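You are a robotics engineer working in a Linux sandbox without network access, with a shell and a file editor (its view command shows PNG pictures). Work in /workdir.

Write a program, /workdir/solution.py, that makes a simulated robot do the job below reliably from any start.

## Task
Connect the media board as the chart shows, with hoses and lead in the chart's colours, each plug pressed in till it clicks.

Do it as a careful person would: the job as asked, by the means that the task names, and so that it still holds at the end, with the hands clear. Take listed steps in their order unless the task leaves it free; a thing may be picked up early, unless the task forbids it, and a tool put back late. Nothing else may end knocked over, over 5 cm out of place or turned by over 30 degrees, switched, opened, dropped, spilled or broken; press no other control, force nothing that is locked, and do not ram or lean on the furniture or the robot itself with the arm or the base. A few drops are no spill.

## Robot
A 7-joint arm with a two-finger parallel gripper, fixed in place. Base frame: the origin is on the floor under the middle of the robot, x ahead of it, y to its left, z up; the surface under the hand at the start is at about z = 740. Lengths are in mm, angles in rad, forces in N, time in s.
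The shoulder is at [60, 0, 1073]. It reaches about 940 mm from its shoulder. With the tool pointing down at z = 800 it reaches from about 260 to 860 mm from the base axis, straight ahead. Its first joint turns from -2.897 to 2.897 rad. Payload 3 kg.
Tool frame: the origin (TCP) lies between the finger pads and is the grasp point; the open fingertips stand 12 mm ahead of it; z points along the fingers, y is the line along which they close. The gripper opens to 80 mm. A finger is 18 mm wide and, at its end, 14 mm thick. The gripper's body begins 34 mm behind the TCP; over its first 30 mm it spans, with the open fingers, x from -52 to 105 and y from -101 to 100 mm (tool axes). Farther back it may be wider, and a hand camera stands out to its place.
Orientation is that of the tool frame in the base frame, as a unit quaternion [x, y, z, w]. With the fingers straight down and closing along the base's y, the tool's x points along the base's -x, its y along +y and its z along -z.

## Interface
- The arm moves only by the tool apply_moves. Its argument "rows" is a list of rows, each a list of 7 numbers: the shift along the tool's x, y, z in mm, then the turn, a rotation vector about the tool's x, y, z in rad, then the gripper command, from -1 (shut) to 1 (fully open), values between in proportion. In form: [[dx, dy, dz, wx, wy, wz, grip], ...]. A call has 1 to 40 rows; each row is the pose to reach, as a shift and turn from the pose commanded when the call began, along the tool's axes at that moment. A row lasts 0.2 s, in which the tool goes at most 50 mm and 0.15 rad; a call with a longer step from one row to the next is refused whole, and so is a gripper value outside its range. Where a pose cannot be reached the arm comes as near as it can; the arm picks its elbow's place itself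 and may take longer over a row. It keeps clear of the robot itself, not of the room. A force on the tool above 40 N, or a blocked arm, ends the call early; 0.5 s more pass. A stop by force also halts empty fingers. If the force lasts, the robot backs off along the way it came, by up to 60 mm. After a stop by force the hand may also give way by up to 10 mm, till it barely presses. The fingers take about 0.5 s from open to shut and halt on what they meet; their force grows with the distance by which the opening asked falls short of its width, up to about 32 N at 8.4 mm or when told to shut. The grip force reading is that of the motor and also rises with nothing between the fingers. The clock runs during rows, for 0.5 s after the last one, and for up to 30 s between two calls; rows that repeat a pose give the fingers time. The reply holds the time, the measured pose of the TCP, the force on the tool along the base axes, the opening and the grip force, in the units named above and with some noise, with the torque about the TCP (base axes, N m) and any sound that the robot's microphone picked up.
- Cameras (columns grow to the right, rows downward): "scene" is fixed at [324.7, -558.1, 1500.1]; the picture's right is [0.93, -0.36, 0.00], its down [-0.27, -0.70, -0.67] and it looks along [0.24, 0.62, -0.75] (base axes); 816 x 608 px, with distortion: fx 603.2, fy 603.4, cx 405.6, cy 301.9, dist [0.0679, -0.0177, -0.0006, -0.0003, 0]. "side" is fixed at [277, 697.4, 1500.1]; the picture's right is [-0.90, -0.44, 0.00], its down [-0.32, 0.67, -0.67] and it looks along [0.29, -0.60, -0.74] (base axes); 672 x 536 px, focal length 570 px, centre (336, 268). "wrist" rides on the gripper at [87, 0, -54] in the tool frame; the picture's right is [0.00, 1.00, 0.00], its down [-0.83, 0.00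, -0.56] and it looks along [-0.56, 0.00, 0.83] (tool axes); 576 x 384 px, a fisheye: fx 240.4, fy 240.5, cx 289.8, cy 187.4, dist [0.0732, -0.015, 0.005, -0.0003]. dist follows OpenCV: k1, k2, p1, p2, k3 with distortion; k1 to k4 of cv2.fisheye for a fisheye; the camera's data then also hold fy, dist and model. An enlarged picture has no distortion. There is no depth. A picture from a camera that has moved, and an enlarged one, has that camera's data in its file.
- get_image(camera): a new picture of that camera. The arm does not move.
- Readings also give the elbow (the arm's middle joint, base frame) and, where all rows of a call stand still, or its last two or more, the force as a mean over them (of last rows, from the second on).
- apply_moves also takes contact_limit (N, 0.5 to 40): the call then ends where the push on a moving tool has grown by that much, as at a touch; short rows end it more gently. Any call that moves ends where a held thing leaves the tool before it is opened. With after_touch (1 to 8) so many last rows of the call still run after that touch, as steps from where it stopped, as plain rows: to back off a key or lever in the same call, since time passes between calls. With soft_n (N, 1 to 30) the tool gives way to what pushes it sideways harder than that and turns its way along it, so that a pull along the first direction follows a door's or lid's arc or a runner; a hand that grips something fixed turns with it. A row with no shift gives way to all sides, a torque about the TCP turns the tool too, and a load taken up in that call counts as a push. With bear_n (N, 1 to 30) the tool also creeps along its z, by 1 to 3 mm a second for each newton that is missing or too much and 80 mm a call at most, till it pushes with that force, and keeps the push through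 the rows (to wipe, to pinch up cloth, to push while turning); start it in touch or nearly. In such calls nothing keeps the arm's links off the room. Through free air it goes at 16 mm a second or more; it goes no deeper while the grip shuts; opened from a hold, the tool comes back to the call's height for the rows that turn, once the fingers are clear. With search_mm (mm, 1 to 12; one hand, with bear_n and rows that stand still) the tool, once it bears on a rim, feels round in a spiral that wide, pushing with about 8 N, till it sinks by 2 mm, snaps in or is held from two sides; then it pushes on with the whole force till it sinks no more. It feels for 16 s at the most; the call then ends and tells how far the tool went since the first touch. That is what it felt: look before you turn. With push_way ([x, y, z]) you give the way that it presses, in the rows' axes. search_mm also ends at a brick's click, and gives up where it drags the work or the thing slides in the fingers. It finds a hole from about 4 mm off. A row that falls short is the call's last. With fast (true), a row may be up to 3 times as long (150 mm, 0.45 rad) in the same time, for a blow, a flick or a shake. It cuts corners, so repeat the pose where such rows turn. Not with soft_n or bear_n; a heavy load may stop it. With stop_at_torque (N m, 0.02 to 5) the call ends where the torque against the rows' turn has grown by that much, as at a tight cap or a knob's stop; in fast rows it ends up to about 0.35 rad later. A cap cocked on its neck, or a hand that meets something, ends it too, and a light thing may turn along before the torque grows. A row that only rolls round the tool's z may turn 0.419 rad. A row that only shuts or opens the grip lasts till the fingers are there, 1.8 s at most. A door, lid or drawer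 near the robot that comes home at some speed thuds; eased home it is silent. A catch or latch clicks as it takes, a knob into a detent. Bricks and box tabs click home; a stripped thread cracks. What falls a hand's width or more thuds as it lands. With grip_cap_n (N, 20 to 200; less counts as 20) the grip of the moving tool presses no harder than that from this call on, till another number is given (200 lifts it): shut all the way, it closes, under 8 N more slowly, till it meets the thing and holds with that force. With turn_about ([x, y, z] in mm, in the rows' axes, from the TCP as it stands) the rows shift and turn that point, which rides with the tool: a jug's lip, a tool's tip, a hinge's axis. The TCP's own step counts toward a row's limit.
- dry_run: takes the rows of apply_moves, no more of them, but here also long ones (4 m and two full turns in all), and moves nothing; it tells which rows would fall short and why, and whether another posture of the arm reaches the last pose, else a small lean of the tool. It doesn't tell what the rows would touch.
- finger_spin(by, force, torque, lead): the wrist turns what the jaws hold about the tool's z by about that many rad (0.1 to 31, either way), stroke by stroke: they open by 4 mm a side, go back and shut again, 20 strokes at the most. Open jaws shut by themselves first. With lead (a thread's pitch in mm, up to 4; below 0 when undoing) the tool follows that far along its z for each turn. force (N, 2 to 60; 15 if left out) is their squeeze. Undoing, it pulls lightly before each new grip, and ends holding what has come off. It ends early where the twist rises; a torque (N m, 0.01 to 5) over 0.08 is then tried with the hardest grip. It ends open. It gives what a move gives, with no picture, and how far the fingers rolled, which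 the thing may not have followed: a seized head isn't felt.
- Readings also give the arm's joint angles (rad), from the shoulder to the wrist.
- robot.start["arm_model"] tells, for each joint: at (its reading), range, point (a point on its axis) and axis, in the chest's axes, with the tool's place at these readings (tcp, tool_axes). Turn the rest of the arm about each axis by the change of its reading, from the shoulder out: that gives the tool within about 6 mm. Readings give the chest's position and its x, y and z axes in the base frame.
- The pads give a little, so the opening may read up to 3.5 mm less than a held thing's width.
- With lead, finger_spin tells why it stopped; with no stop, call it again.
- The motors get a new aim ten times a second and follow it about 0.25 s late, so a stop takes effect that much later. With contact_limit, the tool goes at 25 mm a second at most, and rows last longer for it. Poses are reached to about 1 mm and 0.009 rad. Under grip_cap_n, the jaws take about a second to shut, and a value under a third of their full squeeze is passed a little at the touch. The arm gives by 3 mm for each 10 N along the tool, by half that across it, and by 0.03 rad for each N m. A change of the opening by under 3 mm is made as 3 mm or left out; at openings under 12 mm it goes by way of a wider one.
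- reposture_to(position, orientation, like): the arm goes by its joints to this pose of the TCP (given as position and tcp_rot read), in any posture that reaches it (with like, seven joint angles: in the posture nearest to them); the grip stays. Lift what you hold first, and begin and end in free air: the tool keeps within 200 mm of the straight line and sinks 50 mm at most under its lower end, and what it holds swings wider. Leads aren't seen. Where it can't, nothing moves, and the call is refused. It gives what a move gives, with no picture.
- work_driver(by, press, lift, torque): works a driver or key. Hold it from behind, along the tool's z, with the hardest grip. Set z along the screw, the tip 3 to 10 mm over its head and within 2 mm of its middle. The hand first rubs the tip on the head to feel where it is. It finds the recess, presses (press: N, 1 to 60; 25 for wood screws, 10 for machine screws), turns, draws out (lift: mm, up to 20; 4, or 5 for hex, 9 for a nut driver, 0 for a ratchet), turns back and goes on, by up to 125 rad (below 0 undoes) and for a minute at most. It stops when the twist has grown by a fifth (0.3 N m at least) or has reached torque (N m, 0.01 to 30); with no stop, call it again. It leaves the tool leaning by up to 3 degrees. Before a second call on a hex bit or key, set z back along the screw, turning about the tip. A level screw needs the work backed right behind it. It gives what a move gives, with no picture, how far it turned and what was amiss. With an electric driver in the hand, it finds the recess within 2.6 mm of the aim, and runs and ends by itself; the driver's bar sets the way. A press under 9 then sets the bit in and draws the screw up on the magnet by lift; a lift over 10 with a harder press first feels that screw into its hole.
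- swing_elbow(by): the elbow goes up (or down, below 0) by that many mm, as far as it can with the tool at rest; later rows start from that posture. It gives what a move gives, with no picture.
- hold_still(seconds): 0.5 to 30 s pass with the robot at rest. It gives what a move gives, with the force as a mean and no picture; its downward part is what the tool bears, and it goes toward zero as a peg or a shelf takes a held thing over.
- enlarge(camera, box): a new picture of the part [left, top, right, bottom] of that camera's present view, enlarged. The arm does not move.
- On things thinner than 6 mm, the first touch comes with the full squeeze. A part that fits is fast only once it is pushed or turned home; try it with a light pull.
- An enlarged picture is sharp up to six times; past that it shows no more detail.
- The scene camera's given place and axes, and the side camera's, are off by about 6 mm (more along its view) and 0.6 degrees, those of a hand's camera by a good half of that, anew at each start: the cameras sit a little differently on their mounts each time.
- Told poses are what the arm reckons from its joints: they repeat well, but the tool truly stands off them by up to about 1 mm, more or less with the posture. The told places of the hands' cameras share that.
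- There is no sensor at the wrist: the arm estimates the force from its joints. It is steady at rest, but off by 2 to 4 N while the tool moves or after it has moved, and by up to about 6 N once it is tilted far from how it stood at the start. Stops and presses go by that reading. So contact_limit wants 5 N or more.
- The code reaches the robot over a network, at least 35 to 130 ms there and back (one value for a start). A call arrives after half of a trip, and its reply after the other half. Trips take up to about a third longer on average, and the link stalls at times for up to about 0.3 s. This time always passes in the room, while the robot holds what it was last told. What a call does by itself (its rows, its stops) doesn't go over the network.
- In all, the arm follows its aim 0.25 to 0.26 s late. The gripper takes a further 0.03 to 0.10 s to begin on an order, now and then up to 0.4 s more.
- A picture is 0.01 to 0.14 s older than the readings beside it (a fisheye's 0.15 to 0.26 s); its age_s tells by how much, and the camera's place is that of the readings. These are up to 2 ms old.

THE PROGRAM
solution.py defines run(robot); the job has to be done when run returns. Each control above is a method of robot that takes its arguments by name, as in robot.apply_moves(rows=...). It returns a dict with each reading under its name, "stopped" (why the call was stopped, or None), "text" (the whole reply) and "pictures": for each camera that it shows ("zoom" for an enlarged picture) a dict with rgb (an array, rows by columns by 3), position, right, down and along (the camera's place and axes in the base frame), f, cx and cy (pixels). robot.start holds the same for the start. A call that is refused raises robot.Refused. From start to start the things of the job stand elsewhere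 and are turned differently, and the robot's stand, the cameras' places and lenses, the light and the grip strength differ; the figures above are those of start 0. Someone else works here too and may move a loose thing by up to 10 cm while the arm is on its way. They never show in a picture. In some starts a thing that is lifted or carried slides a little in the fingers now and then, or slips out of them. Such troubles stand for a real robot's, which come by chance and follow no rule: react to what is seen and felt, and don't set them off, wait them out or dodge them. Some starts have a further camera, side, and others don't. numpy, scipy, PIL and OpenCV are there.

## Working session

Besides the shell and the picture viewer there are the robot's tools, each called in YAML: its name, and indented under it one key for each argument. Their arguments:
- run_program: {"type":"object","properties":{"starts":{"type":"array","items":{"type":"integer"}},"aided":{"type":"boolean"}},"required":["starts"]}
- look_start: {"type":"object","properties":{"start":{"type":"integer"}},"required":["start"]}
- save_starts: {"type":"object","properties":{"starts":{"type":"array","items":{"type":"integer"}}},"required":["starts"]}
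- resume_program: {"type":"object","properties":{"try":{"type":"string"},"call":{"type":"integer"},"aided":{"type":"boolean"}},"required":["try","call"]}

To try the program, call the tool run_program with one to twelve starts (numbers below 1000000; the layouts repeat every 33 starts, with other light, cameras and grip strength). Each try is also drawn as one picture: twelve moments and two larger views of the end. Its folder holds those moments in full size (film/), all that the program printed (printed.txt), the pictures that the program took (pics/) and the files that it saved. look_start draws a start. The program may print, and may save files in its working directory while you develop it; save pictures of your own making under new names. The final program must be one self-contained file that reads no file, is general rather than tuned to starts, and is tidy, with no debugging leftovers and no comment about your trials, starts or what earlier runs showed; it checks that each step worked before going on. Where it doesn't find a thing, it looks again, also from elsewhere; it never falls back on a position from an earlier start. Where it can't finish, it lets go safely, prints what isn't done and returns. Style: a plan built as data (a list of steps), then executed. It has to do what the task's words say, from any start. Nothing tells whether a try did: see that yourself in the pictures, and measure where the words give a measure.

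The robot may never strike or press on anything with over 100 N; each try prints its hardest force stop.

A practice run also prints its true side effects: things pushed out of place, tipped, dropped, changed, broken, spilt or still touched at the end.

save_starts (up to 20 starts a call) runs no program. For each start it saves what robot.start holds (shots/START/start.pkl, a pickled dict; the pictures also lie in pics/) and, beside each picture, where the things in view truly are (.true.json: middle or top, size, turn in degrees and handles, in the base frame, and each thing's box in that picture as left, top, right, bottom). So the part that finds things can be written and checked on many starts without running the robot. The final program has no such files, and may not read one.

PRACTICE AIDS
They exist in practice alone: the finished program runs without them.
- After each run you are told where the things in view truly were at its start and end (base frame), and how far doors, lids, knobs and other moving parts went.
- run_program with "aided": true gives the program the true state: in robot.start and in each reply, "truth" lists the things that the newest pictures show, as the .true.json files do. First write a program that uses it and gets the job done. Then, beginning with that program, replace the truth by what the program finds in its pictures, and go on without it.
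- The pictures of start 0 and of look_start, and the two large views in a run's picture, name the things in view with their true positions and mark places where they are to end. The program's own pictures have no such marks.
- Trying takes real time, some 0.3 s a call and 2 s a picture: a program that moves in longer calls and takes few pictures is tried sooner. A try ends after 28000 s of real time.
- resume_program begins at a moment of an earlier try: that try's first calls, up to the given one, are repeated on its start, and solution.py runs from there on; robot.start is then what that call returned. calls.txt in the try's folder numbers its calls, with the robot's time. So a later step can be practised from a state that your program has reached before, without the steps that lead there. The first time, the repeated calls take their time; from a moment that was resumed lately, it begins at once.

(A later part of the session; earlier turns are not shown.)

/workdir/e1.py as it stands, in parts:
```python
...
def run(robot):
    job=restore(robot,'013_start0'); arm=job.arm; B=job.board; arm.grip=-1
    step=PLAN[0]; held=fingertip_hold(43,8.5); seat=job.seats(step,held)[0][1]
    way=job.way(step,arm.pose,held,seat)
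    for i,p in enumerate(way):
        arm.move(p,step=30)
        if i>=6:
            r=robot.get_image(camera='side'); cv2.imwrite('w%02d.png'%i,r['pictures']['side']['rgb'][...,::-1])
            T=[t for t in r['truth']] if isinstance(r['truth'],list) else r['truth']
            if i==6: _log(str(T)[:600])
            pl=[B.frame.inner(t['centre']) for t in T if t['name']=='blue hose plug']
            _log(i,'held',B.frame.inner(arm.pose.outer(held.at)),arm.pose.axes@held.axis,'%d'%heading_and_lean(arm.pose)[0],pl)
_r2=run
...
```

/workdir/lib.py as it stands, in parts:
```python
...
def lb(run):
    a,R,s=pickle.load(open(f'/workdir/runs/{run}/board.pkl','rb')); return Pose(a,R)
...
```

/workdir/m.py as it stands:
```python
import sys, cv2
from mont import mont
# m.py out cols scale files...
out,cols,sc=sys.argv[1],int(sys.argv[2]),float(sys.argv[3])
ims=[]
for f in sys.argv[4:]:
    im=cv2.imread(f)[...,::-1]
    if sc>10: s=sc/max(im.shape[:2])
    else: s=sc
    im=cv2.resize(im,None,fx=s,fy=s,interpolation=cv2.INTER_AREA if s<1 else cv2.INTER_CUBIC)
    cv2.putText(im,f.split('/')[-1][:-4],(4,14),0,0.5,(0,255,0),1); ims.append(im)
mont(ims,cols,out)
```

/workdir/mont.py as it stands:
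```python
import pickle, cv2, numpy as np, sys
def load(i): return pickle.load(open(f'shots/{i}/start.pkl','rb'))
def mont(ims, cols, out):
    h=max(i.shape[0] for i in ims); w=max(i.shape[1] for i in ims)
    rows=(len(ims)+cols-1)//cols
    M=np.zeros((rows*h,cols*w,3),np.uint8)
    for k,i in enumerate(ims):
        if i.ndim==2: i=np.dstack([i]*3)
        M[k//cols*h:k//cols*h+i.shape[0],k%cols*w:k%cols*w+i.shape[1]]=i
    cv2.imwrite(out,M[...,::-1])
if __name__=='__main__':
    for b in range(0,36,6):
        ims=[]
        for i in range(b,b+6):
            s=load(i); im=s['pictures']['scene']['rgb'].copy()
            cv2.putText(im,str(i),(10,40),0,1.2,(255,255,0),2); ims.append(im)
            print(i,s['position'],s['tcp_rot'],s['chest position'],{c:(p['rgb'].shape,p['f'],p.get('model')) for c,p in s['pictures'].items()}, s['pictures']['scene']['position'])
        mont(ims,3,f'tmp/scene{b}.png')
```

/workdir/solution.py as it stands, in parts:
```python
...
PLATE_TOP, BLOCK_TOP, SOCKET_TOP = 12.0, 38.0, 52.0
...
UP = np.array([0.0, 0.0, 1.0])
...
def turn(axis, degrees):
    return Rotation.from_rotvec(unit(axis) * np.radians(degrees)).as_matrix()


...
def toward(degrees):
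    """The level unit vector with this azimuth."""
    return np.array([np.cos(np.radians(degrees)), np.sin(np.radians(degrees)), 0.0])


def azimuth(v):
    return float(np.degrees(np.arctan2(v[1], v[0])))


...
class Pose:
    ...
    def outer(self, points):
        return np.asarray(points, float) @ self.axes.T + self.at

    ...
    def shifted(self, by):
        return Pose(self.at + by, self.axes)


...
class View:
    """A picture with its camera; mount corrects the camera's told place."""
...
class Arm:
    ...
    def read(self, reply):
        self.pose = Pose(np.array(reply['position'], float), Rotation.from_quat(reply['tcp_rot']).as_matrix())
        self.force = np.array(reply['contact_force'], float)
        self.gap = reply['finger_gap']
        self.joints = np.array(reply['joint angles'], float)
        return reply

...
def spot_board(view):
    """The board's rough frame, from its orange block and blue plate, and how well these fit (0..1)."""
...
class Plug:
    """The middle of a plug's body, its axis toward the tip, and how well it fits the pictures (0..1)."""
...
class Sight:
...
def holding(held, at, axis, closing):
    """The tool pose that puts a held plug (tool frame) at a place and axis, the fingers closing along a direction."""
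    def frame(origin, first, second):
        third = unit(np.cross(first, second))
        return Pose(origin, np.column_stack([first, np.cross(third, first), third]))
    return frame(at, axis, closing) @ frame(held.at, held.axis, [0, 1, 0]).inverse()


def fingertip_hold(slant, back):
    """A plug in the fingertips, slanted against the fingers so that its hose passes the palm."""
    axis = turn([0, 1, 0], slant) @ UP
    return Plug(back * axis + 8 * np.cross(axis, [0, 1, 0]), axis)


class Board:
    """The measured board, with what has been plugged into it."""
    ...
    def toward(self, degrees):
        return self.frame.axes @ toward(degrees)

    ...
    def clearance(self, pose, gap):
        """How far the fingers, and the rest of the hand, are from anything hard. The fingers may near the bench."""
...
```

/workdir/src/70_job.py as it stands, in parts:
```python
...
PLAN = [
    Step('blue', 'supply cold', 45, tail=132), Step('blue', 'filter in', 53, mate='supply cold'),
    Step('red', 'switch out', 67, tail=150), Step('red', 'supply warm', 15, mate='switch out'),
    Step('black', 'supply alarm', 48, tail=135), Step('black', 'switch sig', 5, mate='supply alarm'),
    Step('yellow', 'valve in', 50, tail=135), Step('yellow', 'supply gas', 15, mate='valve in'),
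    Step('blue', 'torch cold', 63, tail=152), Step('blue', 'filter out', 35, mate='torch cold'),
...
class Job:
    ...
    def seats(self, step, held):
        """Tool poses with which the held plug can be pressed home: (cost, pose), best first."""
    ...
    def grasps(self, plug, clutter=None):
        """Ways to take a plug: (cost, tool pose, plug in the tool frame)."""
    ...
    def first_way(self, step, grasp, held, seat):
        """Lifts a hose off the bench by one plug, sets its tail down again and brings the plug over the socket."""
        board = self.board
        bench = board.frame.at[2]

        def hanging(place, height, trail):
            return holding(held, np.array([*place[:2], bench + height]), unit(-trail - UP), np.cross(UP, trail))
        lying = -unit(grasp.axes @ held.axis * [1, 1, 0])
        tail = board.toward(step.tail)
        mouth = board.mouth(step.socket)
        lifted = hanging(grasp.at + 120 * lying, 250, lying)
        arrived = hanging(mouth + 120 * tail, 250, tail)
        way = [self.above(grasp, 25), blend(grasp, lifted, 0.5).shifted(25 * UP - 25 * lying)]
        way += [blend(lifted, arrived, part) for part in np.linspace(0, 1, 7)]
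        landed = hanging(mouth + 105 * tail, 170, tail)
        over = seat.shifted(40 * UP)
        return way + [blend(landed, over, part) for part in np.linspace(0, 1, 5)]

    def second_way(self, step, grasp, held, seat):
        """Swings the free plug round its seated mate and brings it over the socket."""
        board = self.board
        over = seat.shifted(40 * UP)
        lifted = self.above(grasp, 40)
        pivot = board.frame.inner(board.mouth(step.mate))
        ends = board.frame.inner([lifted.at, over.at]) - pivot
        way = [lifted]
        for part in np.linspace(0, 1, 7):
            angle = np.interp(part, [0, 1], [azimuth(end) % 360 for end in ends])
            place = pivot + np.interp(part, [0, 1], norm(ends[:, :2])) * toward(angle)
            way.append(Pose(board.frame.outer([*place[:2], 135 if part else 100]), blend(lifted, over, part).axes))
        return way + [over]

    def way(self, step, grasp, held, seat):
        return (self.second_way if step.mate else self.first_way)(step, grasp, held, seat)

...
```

```bash
cd /workdir && cat runs/014_start0/log.txt | tail -9; python3 m.py tmp/a.png 4 420 runs/014_start0/w*.png
```

```text
[{'name': 'blue hose', 'centre': [487.0, -148.0, 744.0], 'corners': [[483.0, -276.0, 747.0], [483.0, -276.0, 747.0], [492.0, -20.0, 747.0], [492.0, -20.0, 747.0]], 'top_z': 747.0}, {'name': 'blue hose plug', 'centre': [492.0, 1.0, 747.0], 'size': [15.0, 15.0, 47.0], 'yaw': 177.0, 'tilt': 90, 'foot_top_z': [740.0, 755.0]}, {'name': 'blue hose plug', 'centre': [482.0, -298.0, 747.0], 'size': [15.0, 15.0, 47.0], 'yaw': 176.0, 'tilt': 90, 'foot_top_z': [740.0, 755.0]}, {'name': 'blue hose', 'centre': [749.0, 420.0, 952.0], 'corners': [[696.0, 350.0, 1004.0], [696.0, 350.0, 1004.0], [784.0, 457.0, 
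6 held [-55.6 249.1 249.1] [-0.4 -0.6 -0.7] 57 [array([-253.3,  -89.2,    6.8]), array([-263.7, -388.2,    6.8]), array([-56.7, 247.5, 247.8]), array([ 42.5, 368.3,  80.8])]
7 held [-42.  258.8 250.2] [ 0.1 -0.7 -0.7] 94 [array([-253.3,  -89.2,    6.8]), array([-263.7, -388.2,    6.8]), array([-41.7, 256.5, 248.8]), array([-67.5, 405.5,  75.8])]
8 held [-26.7 266.8 249.6] [ 0.5 -0.5 -0.7] 131 [array([-253.3,  -89.2,    6.8]), array([-263.7, -388.2,    6.8]), array([-25.7, 265.4, 248.8]), array([-122.5,  373.6,   71.8])]
9 held [-17.7 256.7 171.4] [ 0.5 -0.5 -0.7] 132 [array([-253.3,  -89.2,    6.8]), array([-263.7, -388.2,    6.8]), array([-16.7, 255.4, 170.8]), array([-117.5,  412.6,   17.8])]
10 held [  0.4 236.  152.8] [ 0.3 -0.6 -0.7] 109 [array([-253.3,  -89.2,    6.8]), array([-263.7, -388.2,    6.8]), array([  1.2, 234.4, 151.8]), array([-91.5, 412.5,  13.8])]
11 held [ 18.5 217.8 135.7] [ 0.2 -0.5 -0.8] 87 [array([-253.3,  -89.2,    6.8]), array([-263.7, -388.2,    6.8]), array([ 18.2, 216.4, 134.8]), array([-33.5, 411.5,  14.8])]
12 held [ 35.3 196.5 119.9] [ 0.1 -0.3 -1. ] 64 [array([-253.3,  -89.2,    6.8]), array([-263.7, -388.2,    6.8]), array([ 35.2, 195.3, 117.8]), array([ 40.5, 389.3,  21.8])]
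13 held [ 53.2 179.1 105.1] [ 0.  0. -1.] 41 [array([-253.3,  -89.2,    6.8]), array([-263.7, -388.2,    6.8]), array([ 53.2, 178.3, 102.8]), array([149.4, 330.2,  21.8])]
```

View /workdir/tmp/a.png

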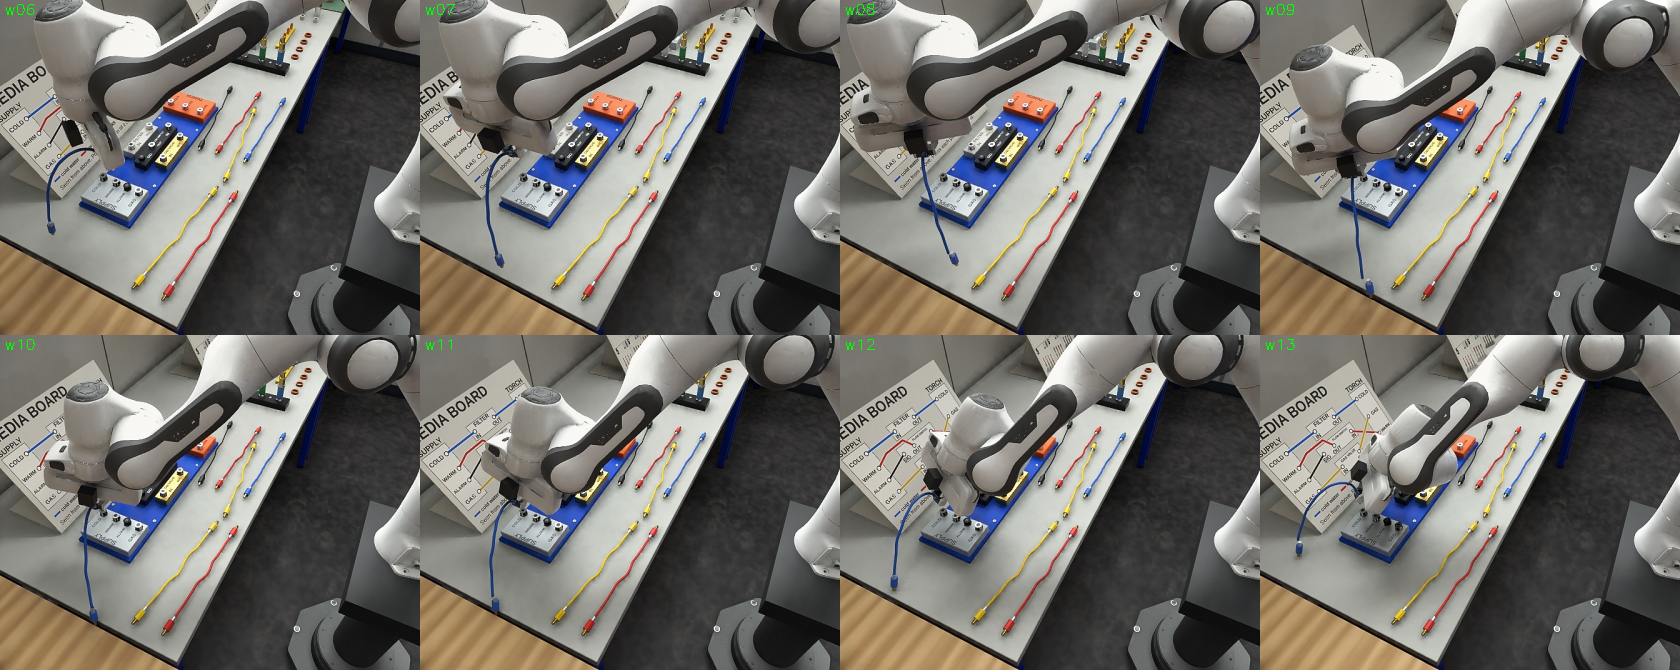

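```bash
cd /workdir && python3 - <<'EOF'
import re
s=open('src/70_job.py').read()
old=s[s.index("        landed = hanging(mouth + 105"):s.index("    def second_way")]
new='''        heading = azimuth(seat.axes[:, 1]) - 90
        for out, height, tilt, part in ((100, 175, 45, 0), (80, 140, 25, 0), (60, 115, 5, 0.2), (30, 108, 0, 0.6)):
            closing = toward(azimuth(tail) * (1 - part) + heading * part + 90)
            way.append(holding(held, mouth + out * tail + (height - SOCKET_TOP) * UP, turn(np.cross(UP, tail), tilt) @ -UP, closing))
        return way + [seat.shifted(40 * UP)]

'''
open('src/70_job.py','w').write(s.replace(old,new))
EOF
sed -i 's/if i>=6:/if i>=8:/; s/^            if i==6.*$//' e1.py
sed -i "s/'%d'%heading_and_lean(arm.pose)\[0\],pl)/'%d'%heading_and_lean(arm.pose)[0],pl[2:],np.array(B.clearance(p,15)),arm.joints)/" e1.py
cat src/*.py dev.py e1.py > solution.py
cat > t7.py <<'EOF'
from lib import *
class J(Job):
    def __init__(s): s.board=Board(lb('013_start0'))
j=J(); B=j.board; held=fingertip_hold(43,8.5)
for step in PLAN:
    if step.mate: continue
    seat=j.seats(step,held)[0][1]
    g=j.grasps(Plug(B.frame.outer([-107,341,7.4]),toward(88)))[0][1]
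    print(step.socket,[tuple(np.round(B.clearance(p,15)).astype(int).tolist()) for p in j.way(step,g,held,seat)])
EOF
python3 t7.py
```

```text
supply cold [(22, 17), (22, 22), (22, 22), (22, 22), (22, 22), (22, 22), (22, 22), (22, 22), (22, 22), (22, 22), (22, 22), (22, 22), (22, 22), (22, 22)]
switch out [(22, 17), (22, 22), (22, 22), (22, 22), (22, 22), (22, 22), (22, 22), (22, 22), (22, 22), (22, 22), (22, 22), (22, 22), (22, 22), (22, 22)]
supply alarm [(22, 17), (22, 22), (22, 22), (22, 22), (22, 22), (22, 22), (22, 22), (22, 22), (22, 22), (22, 22), (22, 22), (22, 22), (22, 22), (22, 22)]
valve in [(22, 17), (22, 22), (22, 22), (22, 22), (22, 22), (22, 22), (22, 22), (22, 22), (22, 22), (22, 22), (22, 22), (22, 22), (22, 22), (22, 22)]
torch cold [(22, 17), (22, 22), (22, 22), (22, 22), (22, 22), (22, 22), (22, 22), (22, 22), (22, 22), (22, 22), (22, 22), (22, 22), (22, 20), (22, 22)]
switch in [(22, 17), (22, 22), (22, 22), (22, 22), (22, 22), (22, 22), (22, 22), (22, 22), (22, 22), (22, 22), (22, 22), (22, 22), (22, 22), (22, 22)]
torch gas [(22, 17), (22, 22), (22, 22), (22, 22), (22, 22), (22, 22), (22, 22), (22, 22), (22, 22), (22, 22), (22, 22), (22, 22), (22, 22), (22, 22)]
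```

resume_program:
  try: "013_start0"
  call: 30
  aided: true

```text
start 0: the program ran to its end; ended at 59 s after 20 calls; force stops 0; side effects: mb blue1 a is still touched; picture: runs/015_start0/film.png
truly, at the start (base frame, mm): blue hose middle [487.0, -148.0, 744.0]; blue hose plug middle [492.0, 1.0, 747.0], turned 177.0 degrees; blue hose plug middle [482.0, -298.0, 747.0], turned 176.0 degrees; blue hose middle [633.0, 284.0, 744.0]; blue hose plug middle [637.0, 433.0, 747.0], turned 177.0 degrees; blue hose plug middle [629.0, 134.0, 747.0], turned 177.0 degrees; red hose middle [484.0, 300.0, 744.0]; red hose plug middle [497.0, 449.0, 747.0], turned 177.0 degrees; red hose plug middle [472.0, 151.0, 747.0], turned 176.0 degrees; red hose middle [576.0, -144.0, 744.0]; red hose plug middle [581.0, 6.0, 747.0], turned -180.0 degrees; red hose plug middle [571.0, -293.0, 747.0], turned 179.0 degrees; yellow hose middle [547.0, 308.0, 744.0]; yellow hose plug middle [567.0, 456.0, 747.0], turned 173.0 degrees; yellow hose plug middle [527.0, 160.0, 747.0], turned 172.0 degrees; yellow hose middle [534.0, -55.0, 744.0]
truly, at the end (base frame, mm): blue hose middle [487.0, -148.0, 744.0]; blue hose plug middle [492.0, 1.0, 747.0], turned 177.0 degrees; blue hose plug middle [482.0, -298.0, 747.0], turned 176.0 degrees; blue hose middle [858.0, 334.0, 865.0]; blue hose plug middle [797.0, 269.0, 843.0], turned 42.0 degrees; blue hose plug middle [918.0, 403.0, 762.0], turned 50.0 degrees; red hose middle [484.0, 300.0, 744.0]; red hose plug middle [497.0, 449.0, 747.0], turned 177.0 degrees; red hose plug middle [472.0, 151.0, 747.0], turned 176.0 degrees; red hose middle [576.0, -144.0, 744.0]; red hose plug middle [581.0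, 6.0, 747.0], turned -180.0 degrees; red hose plug middle [571.0, -293.0, 747.0], turned 179.0 degrees; yellow hose middle [547.0, 308.0, 744.0]; yellow hose plug middle [567.0, 456.0, 747.0], turned 173.0 degrees; yellow hose plug middle [527.0, 160.0, 747.0], turned 172.0 degrees; yellow hose middle [534.0, -55.0, 744.0]
```

```bash
cd /workdir && cat runs/015_start0/log.txt | tail -9; python3 m.py tmp/a.png 3 480 runs/015_start0/w*.png
```

```text
8 held [-27.2 267.5 249.9] [ 0.5 -0.5 -0.7] 132 [array([-25.7, 265.4, 248.8]), array([-119.5,  376.6,   71.8])] [22. 22.] [ 0.3  0.7  0.3  1.2 -0.3  1.2 -1.7]
9 held [-14.7 253.  176. ] [ 0.5 -0.5 -0.7] 131 [array([-13.7, 251.4, 174.8]), array([-118.5,  399.6,   22.8])] [22. 22.] [ 0.3  0.8  0.3  1.2 -0.3  1.1 -1.7]
10 held [ -0.5 236.7 139.4] [ 0.3 -0.3 -0.9] 132 [array([  1.2, 235.4, 137.8]), array([-114.5,  390.6,   21.8])] [22. 22.] [ 0.2  1.   0.4  1.  -0.   1.3 -1.9]
11 held [ 13.1 223.6 115.2] [ 0.1 -0.1 -1. ] 115 [array([ 14.2, 222.4, 112.8]), array([-85.5, 370.5,  22.8])] [22. 22.] [-0.   1.1  0.5  1.1  0.2  1.1 -1.9]
12 held [ 32.8 198.8 107.5] [ 0. -0. -1.] 77 [array([ 33.2, 198.4, 105.8]), array([ 36.5, 375.3,  22.8])] [22. 22.] [-0.1  0.9  0.6  1.5  0.5  0.5 -1.6]
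13 held [ 52.9 178.8 104.5] [-0.  0. -1.] 42 [array([ 52.2, 178.3, 102.8]), array([172.4, 313.1,  21.8])] [22. 22.] [ 0.   0.9  0.5  1.6  0.7  0.  -1.2]
```

View /workdir/tmp/a.png

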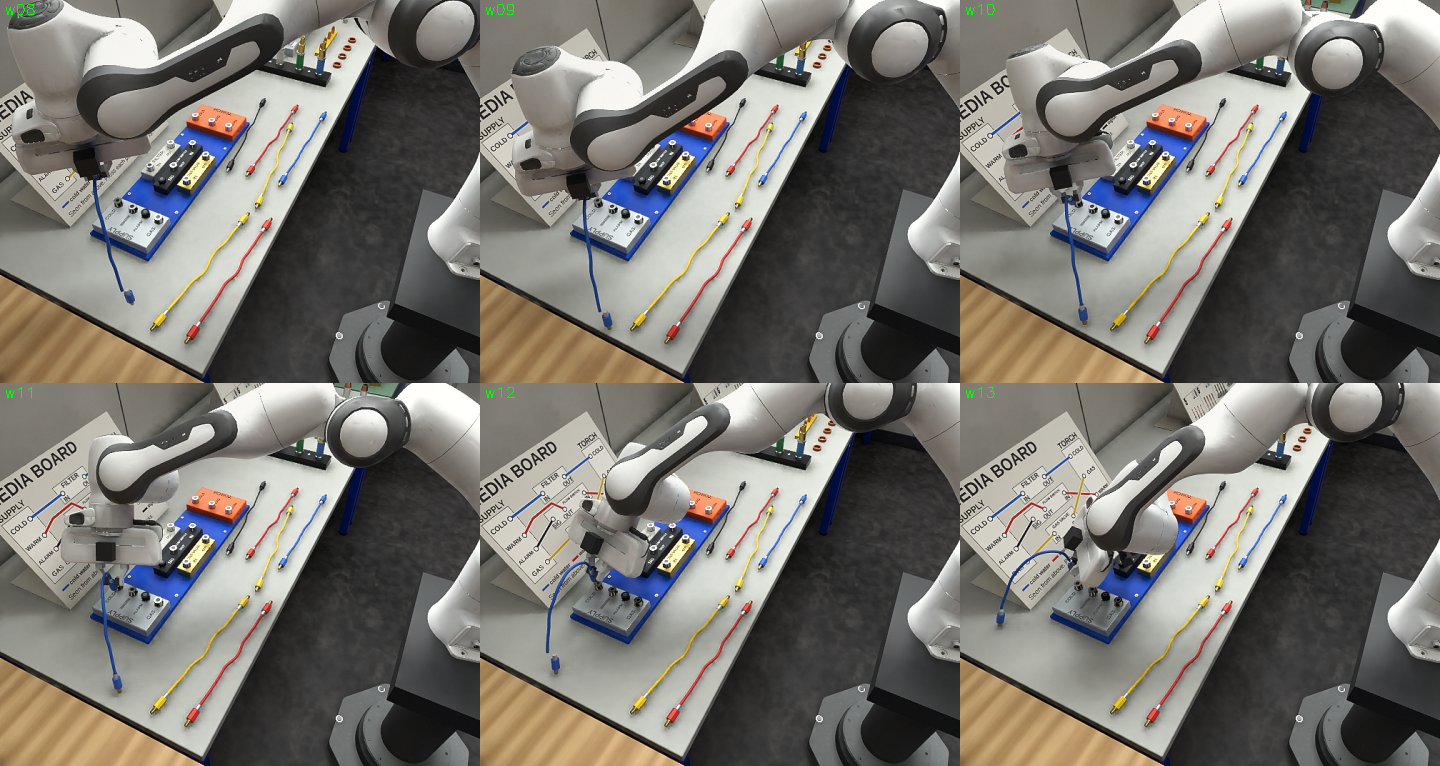

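```bash
cd /workdir && ls runs && cat exp2.py | head -80; for r in runs/00[4-9]*; do echo == $r; head -c 900 $r/printed.txt; done
```

```text
003_start0
004_start0
005_start0
006_start0
007_start0
008_start0
009_start0
010_start17
010_start21
010_start28
010_start3
010_start30
010_start32
011_start0
011_start12
011_start5
012_start0
012_start12
012_start5
013_start0
013_start12
013_start5
014_start0
015_start0
def run(robot):
    arm=Arm(robot)
    sc,fr=max((spot_board(View(p)) for c,p in robot.start['pictures'].items() if c!='side'),key=lambda r:r[0])
    arm.move(upright([fr.at[0]-110,fr.at[1],1080],0),rest=2)
    sc2,fr=spot_board(arm.overview()); print(sc,sc2,fr.at,azimuth(fr.axes[:,0]))
    S=[]
    for (x,y,z,h),ty in [((-70,-190,200,70),-115),((-60,-115,200,0),-115),((-50,-20,200,-50),-115),((-50,20,200,60),115),((-60,115,200,0),115),((-90,190,200,-50),115)]:
        arm.move(fr@upright([x,y,z],h),rest=2); v=arm.look(fr.outer([0,ty,SOCKET_TOP]),115)
        t=_tm.time(); r=ring_centres(v,fr); m=name_rings(r,fr); print(len(r),len(m),round(_tm.time()-t,1),arm.joints); S+=[(v,k,v.project(p)) for k,p in m]
    mount,board,socks,err=adjust_board(S,fr); arm.mount=mount
    print(mount.at,np.degrees(rotvec(mount.axes)),board.at,azimuth(board.axes[:,0]),err); print((board.inner(socks)-socket_points())[:,:2].T)
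    _pk.dump((board.at,board.axes,socks),open('board.pkl','wb'))
    for y,tys in [(330,[290]),(170,[290,50]),(-70,[50,-200]),(-300,[-200,-330])]:
        arm.move(board@upright([-230,y,260],0),rest=2)
        for ty in tys: arm.look(board.outer([-190,ty,0]),160)
    print(arm.time,_tm.time()-_T0)
== runs/004_start0
go [693.2 250.  926.5] err [-0.2 -0.5 -0.1] 0.15 t 2.6 F [0.8, -1.3, -3.3] gap 80.0 0.2 q [0.262, 0.557, 0.133, 1.663, -0.087, 0.929, 0.426] None
go [693.2  85.  926.5] err [-0.4 -0.2  0.2] 0.15 t 4.7 F [0.0, -1.4, -1.2] gap 80.0 0.1 q [0.059, 0.435, 0.08, 1.859, -0.045, 0.85, 0.161] None
go [693.2 -80.  926.5] err [ 0.3 -0.3 -0.1] 0.15 t 6.8 F [-0.5, -1.1, -2.0] gap 80.0 0.0 q [-0.14, 0.435, 0.014, 1.859, -0.007, 0.848, -0.122] None
go [764.6 250.  929.6] err [-14.2 -61.5  -0.8] 5.45 t 9.4 F [0.7, -0.6, -2.6] gap 80.0 0.1 q [0.206, 1.21, 0.105, 0.461, 0.009, 1.873, 0.262] None
time: 9.4
position: [750.4, 188.5, 928.8]
tcp_rot: [-0.001, 0.979, 0.001, -0.205]
contact_force: [0.7, -0.6, -2.6]
wrist_torque: [0.23, 0.17, -0.02]
finger_gap: 80.0
grip_force: 0.1
joint angles: [0.206, 1.21, 0.105, 0.461, 0.009, 1.873, 0.262]
elbow: [376.0, 75.1, 1108.0]
out of reach, approached as far as the ar== runs/005_start0
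go [ 5.810e+02 -5.000e-01  8.755e+02] err [ 0.3 -0.6  0.5] 0.21 t 3.4 F [1.3, 0.1, -1.7] gap 28.2 0.2 q [-0.12, 0.365, -0.094, 2.171, 0.949, 1.073, 0.684] None
go [ 5.810e+02 -5.000e-01  7.705e+02] err [ 0.4 -0.4  0.9] 0.12 t 4.6 F [1.6, 0.4, -1.6] gap 28.2 0.0 q [-0.141, 0.613, -0.056, 2.091, 1.051, 0.97, 0.522] None
go [ 5.810e+02 -5.000e-01  7.555e+02] err [-0.1 -0.1  0.1] 0.21 t 5.8 F [2.1, 0.8, -1.3] gap 28.2 0.1 q [-0.145, 0.651, -0.049, 2.075, 1.063, 0.956, 0.503] None
go [ 5.810e+02 -5.000e-01  7.555e+02] err [-0.1 -0.1  0. ] 0.21 t 7.3 F [1.4, 0.4, -1.2] gap 14.3 32.0 q [-0.143, 0.651, -0.049, 2.075, 1.063, 0.956, 0.503] None
go [ 5.810e+02 -5.000e-01  8.855e+02] err [-0.2  0.1 -0.2] 0.26 t 9.0 F [1.3, 3.7, -3.3] gap 13.9 32.0 q [-0.126, 0.344, -0.089, 2.175, 0.935, 1.082, 0.7] None
go [617.   18.4 884. ] err [-0.4 -0.3  0.1] 0.49 t 14.7 F [-0.8, 0.4, -1.8] gap 14.3 31.7 q [1.38== runs/006_start0
go [737.   18.4 828. ] err [ 0.  -0.1  0.2] 0.12 t 18.3 F [-0.6, 0.0, -1.2] gap 14.3 ['mean force: [-0.54, -0.01, -1.16]']
--- (0, 0) [0. 0. 0.] [-0.6, 0.0, -1.2]
go [737.   18.4 822. ] err [ 0.2 -0.2 -0.4] 0.12 t 19.9 F [-0.2, -0.2, -1.2] gap 14.3 ['mean force: [0.03, 0.17, -1.23]']
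2 [ 0.2 -0.2 -2.4] [-0.2, -0.2, -1.2] 14.3
go [737.   18.4 820. ] err [ 0.3 -0.   0.7] 0.12 t 21.1 F [0.8, -0.1, -0.2] gap 14.3 ['mean force: [0.72, -0.22, -0.2]']
4 [ 0.3  0.  -3.3] [0.8, -0.1, -0.2] 14.3
go [737.   18.4 818. ] err [ 0.2 -0.3  1.5] 0.24 t 22.3 F [2.5, -0.4, 2.4] gap 14.3 ['mean force: [2.56, -0.37, 2.38]']
6 [ 0.3 -0.4 -4.5] [2.5, -0.4, 2.4] 14.3
go [737.   19.9 828. ] err [-0.7 -0.1  0.2] 0.12 t 25.0 F [0.6, -0.2, -1.0] gap 14.3 ['mean force: [0.46, -0.47, -1.04]']
--- (0, 1.5) [0. 0. 0.] [0.6, -0.2, -1.0]
go [737.   19.9 822. ] err [-0.4 -0.   0.1] 0.12 t 26.6 F [0.7, 1.0, -1.7] gap 14.3 == runs/007_start0
6 [ 0.4 -0.7 -4.8] [2.2, -0.7, 2.1] 14.3
10 [ 0.5 -0.6 -8.3] [2.4, -0.8, 3.4] 14.3
13 [ 0.4 -0.5 -9.4] [2.8, -0.7, 8.9] 14.3
16 [  0.4  -0.6 -10.3] [1.9, 0.4, 13.5] 14.3
18 [  0.4  -0.6 -10.7] [2.1, 0.6, 16.1] 14.3
go [737.   18.4 804. ] err [ 0.3 -0.4  5. ] 0.3 t 25.6 F [-0.9, -0.1, 10.3] gap 13.9 ['heard: snap']
20 [  0.5  -0.4 -14.9] [-0.9, -0.1, 10.3] 13.9
22 [  0.5  -0.5 -14.9] [1.4, -0.4, 14.6] 13.9
24 [  0.5  -0.3 -15. ] [-1.7, 0.5, 19.3] 13.9
pull 14 [  0.4  -0.4 -14.9] [-0.2, -0.6, -3.8] 13.9
pull 11 [  0.4  -0.4 -14.5] [2.6, -2.2, -10.2] 13.9
pull 9 [  0.5  -0.2 -12.7] [3.1, -1.8, -9.8] 13.9
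[0.19, -0.07, -0.02]
spin 3 [0.28, -0.18, -0.04] 13.9 [ 0.2 -0.   2.9]
spin 6 [-0.1, -0.14, -0.19] 13.9 [ 0.1 -0.1  6.1]
spin 0 [0.08, -0.12, -0.07] 13.9 [ 0.1 -0.   0.3]
[{'name': 'red hose', 'centre': [720.0, -65.0, 840.0], 'corners': [[666.0, -144.0, 775.0], [666.0, -144.0, 775.0], [746.== runs/008_start0
{'stopped': None, 'text': 'would fall short: row 2 (row 2: the arm is stretched; short by 169.0 mm and 0.0 rad; no clear posture reaches the last pose from here)', 'would fall short': 'row 2 (row 2: the arm is stretched; short by 169.0 mm and 0.0 rad; no clear posture reaches the last pose from here)', 'pictures': {}} 0.4216609001159668
every row is in reach 0.17462921142578125
every row is in reach 0.15773844718933105
d0 11.2 [ 491.8  -97.8 1058.9] [-0.086, -0.3, -0.131, 2.426, -0.047, 1.018, 1.435] [([489.0, -186.0, 1002.0], None, None, 1078.0), ([492.0, -99.0, 1048.0], -94.0, 45, None), ([490.0, -204.0, 862.0], -93.0, 6, None)]
d1 19.0 [ 601.8  198.3 1058.9] [0.471, 0.098, -0.126, 1.977, 0.017, 1.066, -2.012] [([528.0, 270.0, 1009.0], None, None, 1078.0), ([601.0, 199.0, 1048.0], 133.0, 45, None), ([487.0, 305.0, 877.0], 136.0, 10, None)]
d2 20.9 [ 601.4  198.7 1059. ] [0.471, 0.098, == runs/009_start0
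follow [491.4  -8.8 875.5] 3.7 [-0.113, 0.176, -0.155, 2.468, 1.005, 1.023, 0.574]
follow [ 726.5  192.3 1011.4] 20.4 [0.169, 0.497, 0.141, 1.531, -0.093, 1.11, -2.162]
d0 20.4 [ 726.5  192.3 1011.4] [([647.0, 252.0, 959.0], None, None, 1028.0), ([728.0, 191.0, 999.0], 142.0, 45, None), ([605.0, 282.0, 826.0], 143.0, 9, None)]
follow [793.6 131.  847.4] 26.9 [-0.213, 0.815, 0.436, 1.67, 0.96, 0.33, -1.775]
d1 26.9 [793.6 131.  847.4] [([741.0, 203.0, 858.0], None, None, 900.0), ([798.0, 137.0, 837.0], 53.0, 1, None), ([658.0, 254.0, 761.0], -163.0, 32, None)]
7 [-0.1  0.5 -4.4] [0.4, 1.4, 3.4] 13.9
16 [ 0.2  0.3 -9.1] [-0.6, 2.8, 11.1] 13.9
20 [  0.    0.3 -10.5] [-1.8, 2.6, 16.0] 13.9
go [793.2 132.  804. ] err [ 0.1 -0.   8.5] 0.68 t 33.2 F [-2.3, 1.9, 14.7] gap 13.9 ['heard: snap']
23 [  0.1  -0.  -14.5] [-2.3, 1.9, 14.7] 13.9
snap
follow [559.3 199.5 999.8] 38.8 [0.517, 0.054, -0.136
```

```bash
cd /workdir && sed -n '/^def run/,$p' runs/008_start0/solution.py; cut -c1-330 runs/008_start0/printed.txt | tail -n +4; sed -n '/^def run/,$p' runs/009_start0/solution.py;  cut -c1-330 runs/009_start0/printed.txt | tail -5
```

```text
def run(robot):
    a=Arm(robot); t0=time.time(); a.verbose=False
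    def show(n,k=0):
        a.pic('side',[40,80,560,500],n); print(n,a.last['time'],a.pm,a.last['joint angles'],[(t['centre'],t.get('yaw'),t.get('tilt'),t.get('top_z')) for t in a.truth[k:k+3]])
    t=time.time(); r=robot.dry_run(rows=[[-200,0,250,0,0,0,1],[-500,0,250,0,0,0,1]]); print({k:v for k,v in r.items() if k!='truth'},time.time()-t)
    t=time.time(); r=robot.dry_run(rows=[[-200,0,250,0,0,0,1],[-200,0,250,0,0,2.5,1]]); print(r['text'],time.time()-t)
    t=time.time(); r=robot.dry_run(rows=[[-200,0,250,0,0,0,1],[-200,0,250,0,0,1,1]]); print(r['text'],time.time()-t)
    T,R=hand([492,-.5,747.5],267,0)
    a.go(T+120*UP,R,g=-0.4); a.go(T+15*UP); a.go(T,step=5,contact_limit=10); a.go(g=-1,hold=2)
    a.go(*hand([492,-100,1050],267,45),hold=8); show('d0')
    a.go(*hand([492,100,1050],20,45)); a.go(*hand([600,200,1050],135,45)); show('d1'); a.go(hold=5); show('d2')
    a.go(*hand([700,250,1000],135,70),hold=8); show('d3')
    a.go(*hand([780,260,1000],135,90),hold=8); show('d4')
    S=sock('s_cold')
    a.go(*hand(S+70*UP,135,80,-20),hold=3); show('d5')
    print(plug_frame(135,90,-90),plug_frame(135,90,90))
    T,R=hand(S+25*UP,45,90); a.go(T+15*UP,R); show('d6'); press(a,T)
    a.go(g=-0.3,hold=3); a.go(a.p-80*R[:,2]); a.go([560,200,1000],DOWN,hold=2); show('d7')
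    c=np.array(a.truth[2]['centre']); ends=np.array(a.truth[0]['corners']); e=ends[np.linalg.norm(ends-c,axis=1).argmin()]
    psi=np.degrees(np.arctan2(*(e-c)[[1,0]])); th=abs(90-a.truth[2]['tilt']); print(psi,th)
    c=c-1.5*plug_frame(psi,th)[0]; T,R=hand(c,psi,th)
    a.go(T+150*UP,R,g=0); a.go(T+20*UP); a.go(T,step=5,contact_limit=10); a.go(g=-1,hold=2); a.pic('wrist',[230,200,350,320],'d8')
    a.go(T+100*UP); a.go(*hand(S+[-150,0,70],50,60)); show('d9')
    S=sock('f_in'); T,R=hand(S+25*UP,-30,90); a.go(T+30*UP,R); show('e0'); press(a,T)
    a.go(g=-0.3,hold=3); a.go(a.p-100*R[:,2]); a.go(a.p+[-100,0,80])
    t=time.time(); r=robot.reposture_to(position=[560,-100,1000],orientation=[0,1,0,0],like=[0.3,0,-0.5,2.3,0,0.8,0]); print(r['text'],time.time()-t)
    a.take(r); a.p,a.R=np.array([560,-100,1000.]),DOWN
    show('e1'); a.go(a.p+[30,0,0]); show('e2')
    print('wall',time.time()-t0)
d0 11.2 [ 491.8  -97.8 1058.9] [-0.086, -0.3, -0.131, 2.426, -0.047, 1.018, 1.435] [([489.0, -186.0, 1002.0], None, None, 1078.0), ([492.0, -99.0, 1048.0], -94.0, 45, None), ([490.0, -204.0, 862.0], -93.0, 6, None)]
d1 19.0 [ 601.8  198.3 1058.9] [0.471, 0.098, -0.126, 1.977, 0.017, 1.066, -2.012] [([528.0, 270.0, 1009.0], None, None, 1078.0), ([601.0, 199.0, 1048.0], 133.0, 45, None), ([487.0, 305.0, 877.0], 136.0, 10, None)]
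d2 20.9 [ 601.4  198.7 1059. ] [0.471, 0.098, -0.124, 1.979, 0.016, 1.066, -2.011] [([538.0, 275.0, 1007.0], None, None, 1078.0), ([601.0, 199.0, 1048.0], 133.0, 45, None), ([513.0, 315.0, 873.0], 127.0, 7, None)]
d3 24.0 [ 704.3  245.8 1007.6] [0.332, 0.648, -0.101, 1.286, 0.431, 1.459, -2.217] [([646.0, 324.0, 984.0], None, None, 1045.0), ([700.0, 249.0, 998.0], 134.0, 20, None), ([616.0, 378.0, 858.0], 120.0, 13, None)]
go [ 785.7  254.3 1005. ] err [-37.4  -4.8   0.8] 8.94 t 25.7 F [2.0, 1.4, -4.2] gap 14.3 ['out of reach, approached as far as the arm can: row 2 (row 2: the arm is stretched; short by 10.0 mm and 0.035 rad)']
d4 25.7 [ 748.3  249.5 1005.8] [0.185, 1.152, 0.019, 0.445, 0.522, 1.883, -2.082] [([691.0, 319.0, 988.0], None, None, 1049.0), ([743.0, 254.0, 998.0], 134.0, 9, None), ([657.0, 364.0, 862.0], 123.0, 10, None)]
go [804.6 265.7 870.2] err [-56.4 -16.7 131. ] 19.6 t 26.9 F [2.6, 0.0, -4.2] gap 14.3 ['out of reach, approached as far as the arm can: row 1 (row 1: the arm is stretched; short by 30.0 mm and 0.087 rad)']
d5 26.9 [ 748.2  249.  1001.2] [0.166, 1.134, 0.096, 0.487, 0.445, 1.857, -2.086] [([697.0, 322.0, 982.0], None, None, 1044.0), ([743.0, 253.0, 993.0], 134.0, 9, None), ([670.0, 373.0, 855.0], 118.0, 11, None)]
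(array([ 0., -0., -1.]), array([-0.70710678, -0.70710678, -0.        ])) (array([ 0., -0., -1.]), array([ 0.70710678,  0.70710678, -0.        ]))
d6 30.8 [737.  251.7 969.6] [0.321, 0.522, 0.192, 1.787, 1.581, -0.079, -1.611] [([817.0, 271.0, 956.0], None, None, 1017.0), ([744.0, 256.0, 963.0], 25.0, 4, None), ([874.0, 279.0, 830.0], 5.0, 11, None)]
7 [-54.5  -9.9 123.5] [1.0, 0.1, -1.4] 13.9
16 [-54.1  -9.6 114.8] [1.1, 1.1, -1.4] 13.9
20 [-54.2  -9.9 110.5] [0.9, 1.5, -2.4] 13.9
23 [-54.3  -9.2 107.6] [0.7, 0.0, -1.3] 13.9
26 [-53.3  -9.7 104.7] [0.1, -1.1, -0.8] 13.9
go [792.3 262.7 798. ] err [-53.4  -9.5 130.7] 19.52 t 39.6 F [-0.1, -0.2, -0.3] gap 28.2 ['heard: thud']
d7 44.3 [ 490.9  262.  1122. ] [1.269, -0.251, -0.675, 2.164, -0.161, 1.127, 1.007] [([761.0, 252.0, 773.0], None, None, 784.0), ([643.0, 183.0, 754.0], 89.0, 84, None), ([865.0, 350.0, 753.0], -50.0, 65, None)]
-132.87890360333856 25
go [863.3 348.2 913. ] err [-94.1 -49.  149.2] 5.36 t 48.3 F [0.9, 0.5, -1.3] gap 40.0 ['out of reach, approached as far as the arm can: row 15 (row 15: joint 7 at its end (1 is at the shoulder); short by 4.0 mm and 0.017 rad)']
go [645.2 265.  872.3] err [123.3  30.5 140.6] 179.47 t 54.7 F [1.7, 2.1, 0.3] gap 0.0 ['out of reach, approached as far as the arm can: row 1 (row 1: joint 7 at its end (1 is at the shoulder); short by 6.0 mm and 0.087 rad)']
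d9 54.7 [ 768.5  295.5 1012.9] [1.236, 1.262, -1.515, 1.424, 1.545, 1.335, 2.073] [([761.0, 252.0, 773.0], None, None, 784.0), ([643.0, 183.0, 754.0], 89.0, 84, None), ([865.0, 350.0, 753.0], -50.0, 65, None)]
go [791.1 142.4 854. ] err [-22.  153.2 158.6] 114.34 t 55.6 F [1.0, 0.2, -0.4] gap 0.0 ['out of reach, approached as far as the arm can: row 1 (row 1: joint 7 at its end (1 is at the shoulder); short by 16.0 mm and 0.122 rad)']
e0 55.6 [ 769.1  295.6 1012.6] [1.234, 1.262, -1.513, 1.421, 1.545, 1.333, 2.073] [([761.0, 252.0, 773.0], None, None, 784.0), ([643.0, 183.0, 754.0], 89.0, 84, None), ([865.0, 350.0, 753.0], -50.0, 65, None)]
go [791.1 142.4 828. ] err [-21.7 153.9 184.6] 114.26 t 56.5 F [2.7, 0.9, -2.0] gap 0.0 ['out of reach, approached as far as the arm can: row 1 (row 1: joint 7 at its end (1 is at the shoulder); short by 25.0 mm and 0.0 rad)']
go [791.1 142.4 817. ] err [-20.1 155.8 193.9] 114.09 t 57.7 F [0.9, -0.2, -0.5] gap 0.0 ['out of reach, approached as far as the arm can: row 3 (row 3: joint 7 at its end (1 is at the shoulder); short by 5.0 mm and 0.0 rad)']
7 [-20.1 155.8 186.9] [0.9, -0.2, -0.5] 0.0
go [791.1 142.4 808. ] err [-18.5 159.4 202. ] 114.27 t 58.9 F [0.8, -0.7, -0.4] gap 0.0 ['out of reach, approached as far as the arm can: row 3 (row 3: joint 7 at its end (1 is at the shoulder); short by 4.0 mm and 0.0 rad)']
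16 [-18.5 159.4 186. ] [0.8, -0.7, -0.4] 0.0
20 [-17.4 162.  184.8] [1.2, -0.1, -2.1] 0.0
23 [-17.  165.5 184.1] [2.5, -0.5, -1.4] 0.0
26 [-15.9 168.2 183.7] [1.2, -0.5, -0.4] 0.0
go [629.8 177.8 948.7] err [ 72.4 113.1 222.9] 113.34 t 66.4 F [1.4, 0.4, -1.2] gap 27.9 ['out of reach, approached as far as the arm can: row 3 (row 3: joint 7 at its end (1 is at the shoulder); short by 12.0 mm and 0.0 rad)']
time: 70.2
position: [560.5, -100.0, 1000.2]
tcp_rot: [0.0, 1.0, 0.0, -0.001]
contact_force: [-0.8, -2.1, -1.0]
wrist_torque: [0.22, 0.01, 0.13]
finger_gap: 27.9
grip_force: 0.1
joint angles: [0.524, -0.03, -0.717, 2.29, -0.026, 0.876, -0.178]
elbow: [133.2, -20.9, 1391.0]
chest position: [0.0, -0.1, 1073.1]
chest axes: [[1.0, 0.0, 0.0], [0.0, 1.0, 0.0], [0.0, 0.0, 1.0]] 2.4820449352264404
e1 70.2 [ 560.5 -100.  1000.2] [0.524, -0.03, -0.717, 2.29, -0.026, 0.876, -0.178] [([761.0, 252.0, 773.0], None, None, 784.0), ([643.0, 183.0, 754.0], 89.0, 84, None), ([865.0, 350.0, 753.0], -50.0, 65, None)]
e2 71.1 [ 589.9  -99.8 1000.2] [0.518, 0.079, -0.712, 2.187, 0.066, 0.901, -0.232] [([761.0, 252.0, 773.0], None, None, 784.0), ([643.0, 183.0, 754.0], 89.0, 84, None), ([865.0, 350.0, 753.0], -50.0, 65, None)]
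wall 74.67515182495117
def run(robot):
    a=Arm(robot); t0=time.time(); a.verbose=False
    def show(n,k=0):
        a.pic('side',[40,80,460,460],n); print(n,a.last['time'],a.pm,[(t['centre'],t.get('yaw'),t.get('tilt'),t.get('top_z')) for t in a.truth[k:k+3]])
    def first(c,psi0,name,psi,h,tag):
        T,R=hand(c,psi0,0)
        follow(a,[(T+120*UP,R)],g=-0.4); a.go(T+15*UP); a.go(T,step=5,contact_limit=10); a.go(g=-1,hold=2); a.pic('wrist',[230,190,350,310],tag+'w0')
        S=sock(name); d=rz(psi)@[1,0,0]; L=S+215*d; L[2]=740
        c1=np.array(c)+130*(rz(psi0)@[1,0,0]); c1[2]=1000; c2=L-125*d+260*UP
        follow(a,[hand(c1,psi0,45)]+[hand(c1+(c2-c1)*t,psi0-360+(psi-psi0+360)*t,45) for t in (.33,.66,1)],hold=8); show(tag+'0')
        c3=L-140*d+180*UP; c4=S+45*UP
        follow(a,[hand(c3+(c4-c3)*[t,t,t*t],psi,45+45*t,(psi-h)*t) for t in np.linspace(0,1,8)],step=20); show(tag+'1')
        T,R=hand(S+25*UP,h,90); a.pic('wrist',[230,190,350,310],tag+'w1'); press(a,T)
        a.go(g=-0.4,hold=3); follow(a,[(a.p-80*R[:,2],R),(np.array([560,200,1000.]),DOWN)]); show(tag+'2')
    first([492,-.5,747.5],267,'f_in',143,53,'d')
    c=np.array(a.truth[2]['centre']); ends=np.array(a.truth[0]['corners']); e=ends[np.linalg.norm(ends-c,axis=1).argmin()]
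    psi=np.degrees(np.arctan2(*(e-c)[[1,0]])); th=abs(90-a.truth[2]['tilt']); print(psi,th)
    c=c-1.5*plug_frame(psi,th)[0]; T,R=hand(c,psi,th)
    follow(a,[(T+150*UP,R)],g=-.2); a.go(T+20*UP); a.go(T,step=5,contact_limit=10); a.go(g=-1,hold=2); a.pic('wrist',[230,190,350,310],'dw3')
    S=sock('s_cold'); c3=c+90*UP; c4=S+50*UP
    follow(a,[hand(c3+(c4-c3)*t,psi+(25-psi)*t,th+(90-th)*t) for t in np.linspace(0,1,5)]); show('d4'); a.pic('wrist',[230,190,350,310],'dw4')
    T,R=hand(S+25*UP,25,90); press(a,T)
    a.go(g=-0.4,hold=3); follow(a,[(a.p-80*R[:,2],R),(np.array([560,0,1000.]),DOWN)]); show('d5')
    first([LEAD[0],LEAD[1],747.5],LEAD[2],'s_alarm',130,40,'e')
    follow(a,[(np.array([680,250,1000.]),DOWN)]); a.pic('wrist',[160,20,420,280],'e3')
    print('wall',time.time()-t0)
LEAD=(673.6,-281,97)
elbow: [293.9, -227.2, 1077.0]
out of reach, approached as far as the arm can: row 9 (row 9: joint 7 at its end (1 is at the shoulder); short by 7.0 mm and 0.087 rad)
joints allow a turn about the tool's z of: [5.76, 0.0]
chest position: [-0.1, 0.0, 1073.0]
chest axes: [[1.0, -0.0001, 0.0], [0.0001, 1.0, 0.0], [0.0, 0.0, 1.0]]dict_keys(['stopped', 'text', 'time', 'position', 'tcp_rot', 'contact_force', 'wrist_torque', 'finger_gap', 'grip_force', 'joint angles', 'elbow', 'out of reach, approached as far as the arm can', "joints allow a turn about the tool's z of", 'chest position', 
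```

```bash
cd /workdir && python3 - <<'EOF'
s=open('src/70_job.py').read()
old=s[s.index("        heading = azimuth(seat.axes[:, 1]) - 90"):s.index("    def second_way")]
new='''        roll = (azimuth(seat.axes[:, 1]) - 90 - azimuth(tail) + 180) % 360 - 180
        side = np.cross(UP, tail)
        for out, height, tilt, part in ((120, 250, 55, 0.5), (120, 250, 60, 1), (100, 175, 50, 1), (80, 140, 25, 1), (50, 115, 5, 1)):
            tipped = turn(side, tilt)
            way.append(holding(held, mouth + out * tail + (height - SOCKET_TOP) * UP, tipped @ -UP, tipped @ turn(UP, roll * part) @ side))
        return way + [seat.shifted(40 * UP)]

'''
open('src/70_job.py','w').write(s.replace(old,new))
EOF
cat src/*.py dev.py e1.py > solution.py; python3 t7.py; python3 - <<'EOF'
import json,glob
from lib import *
for i in range(33):
    st=load(i); print(i,np.round(max((spot_board(View(p)) for p in st['pictures'].values()),key=lambda r:r[0])[1].at[:2]),end='; ')
EOF
```

```text
supply cold [(22, 17), (22, 22), (22, 22), (22, 22), (22, 22), (22, 22), (22, 22), (22, 22), (22, 22), (22, 22), (22, 22), (22, 22), (22, 22), (22, 22), (22, 22)]
switch out [(22, 17), (22, 22), (22, 22), (22, 22), (22, 22), (22, 22), (22, 22), (22, 22), (22, 22), (22, 22), (22, 22), (22, 22), (22, 22), (22, 22), (22, 22)]
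supply alarm [(22, 17), (22, 22), (22, 22), (22, 22), (22, 22), (22, 22), (22, 22), (22, 22), (22, 22), (22, 22), (22, 22), (22, 22), (22, 22), (22, 22), (22, 22)]
valve in [(22, 17), (22, 22), (22, 22), (22, 22), (22, 22), (22, 22), (22, 22), (22, 22), (22, 22), (22, 22), (22, 22), (22, 22), (22, 22), (22, 22), (22, 22)]
torch cold [(22, 17), (22, 22), (22, 22), (22, 22), (22, 22), (22, 22), (22, 22), (22, 22), (22, 22), (22, 22), (22, 22), (22, 22), (22, 22), (22, 22), (22, 22)]
switch in [(22, 17), (22, 22), (22, 22), (22, 22), (22, 22), (22, 22), (22, 22), (22, 22), (22, 22), (22, 22), (22, 22), (22, 22), (22, 22), (22, 22), (22, 22)]
torch gas [(22, 17), (22, 22), (22, 22), (22, 22), (22, 22), (22, 22), (22, 22), (22, 22), (22, 22), (22, 22), (22, 22), (22, 22), (22, 22), (22, 22), (22, 22)]
0 [738.  89.]; 1 [693. 139.]; 2 [799. 130.]; 3 [684. 136.]; 4 [800.  82.]; 5 [691.  40.]; 6 [700. 142.]; 7 [738. 145.]; 8 [739. 185.]; 9 [799. 148.]; 10 [764. 137.]; 11 [812. 186.]; 12 [694. 261.]; 13 [793.  89.]; 14 [696. 144.]; 15 [795. 137.]; 16 [695.  91.]; 17 [745. 254.]; 18 [792.  46.]; 19 [648. 142.]; 20 [810. 162.]; 21 [796. 122.]; 22 [742.  94.]; 23 [730. 199.]; 24 [734. 192.]; 25 [701.  88.]; 26 [734.  91.]; 27 [739. 244.]; 28 [797. 105.]; 29 [737. 133.]; 30 [782. 141.]; 31 [738.  92.]; 32 [694. 129.]; 
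```

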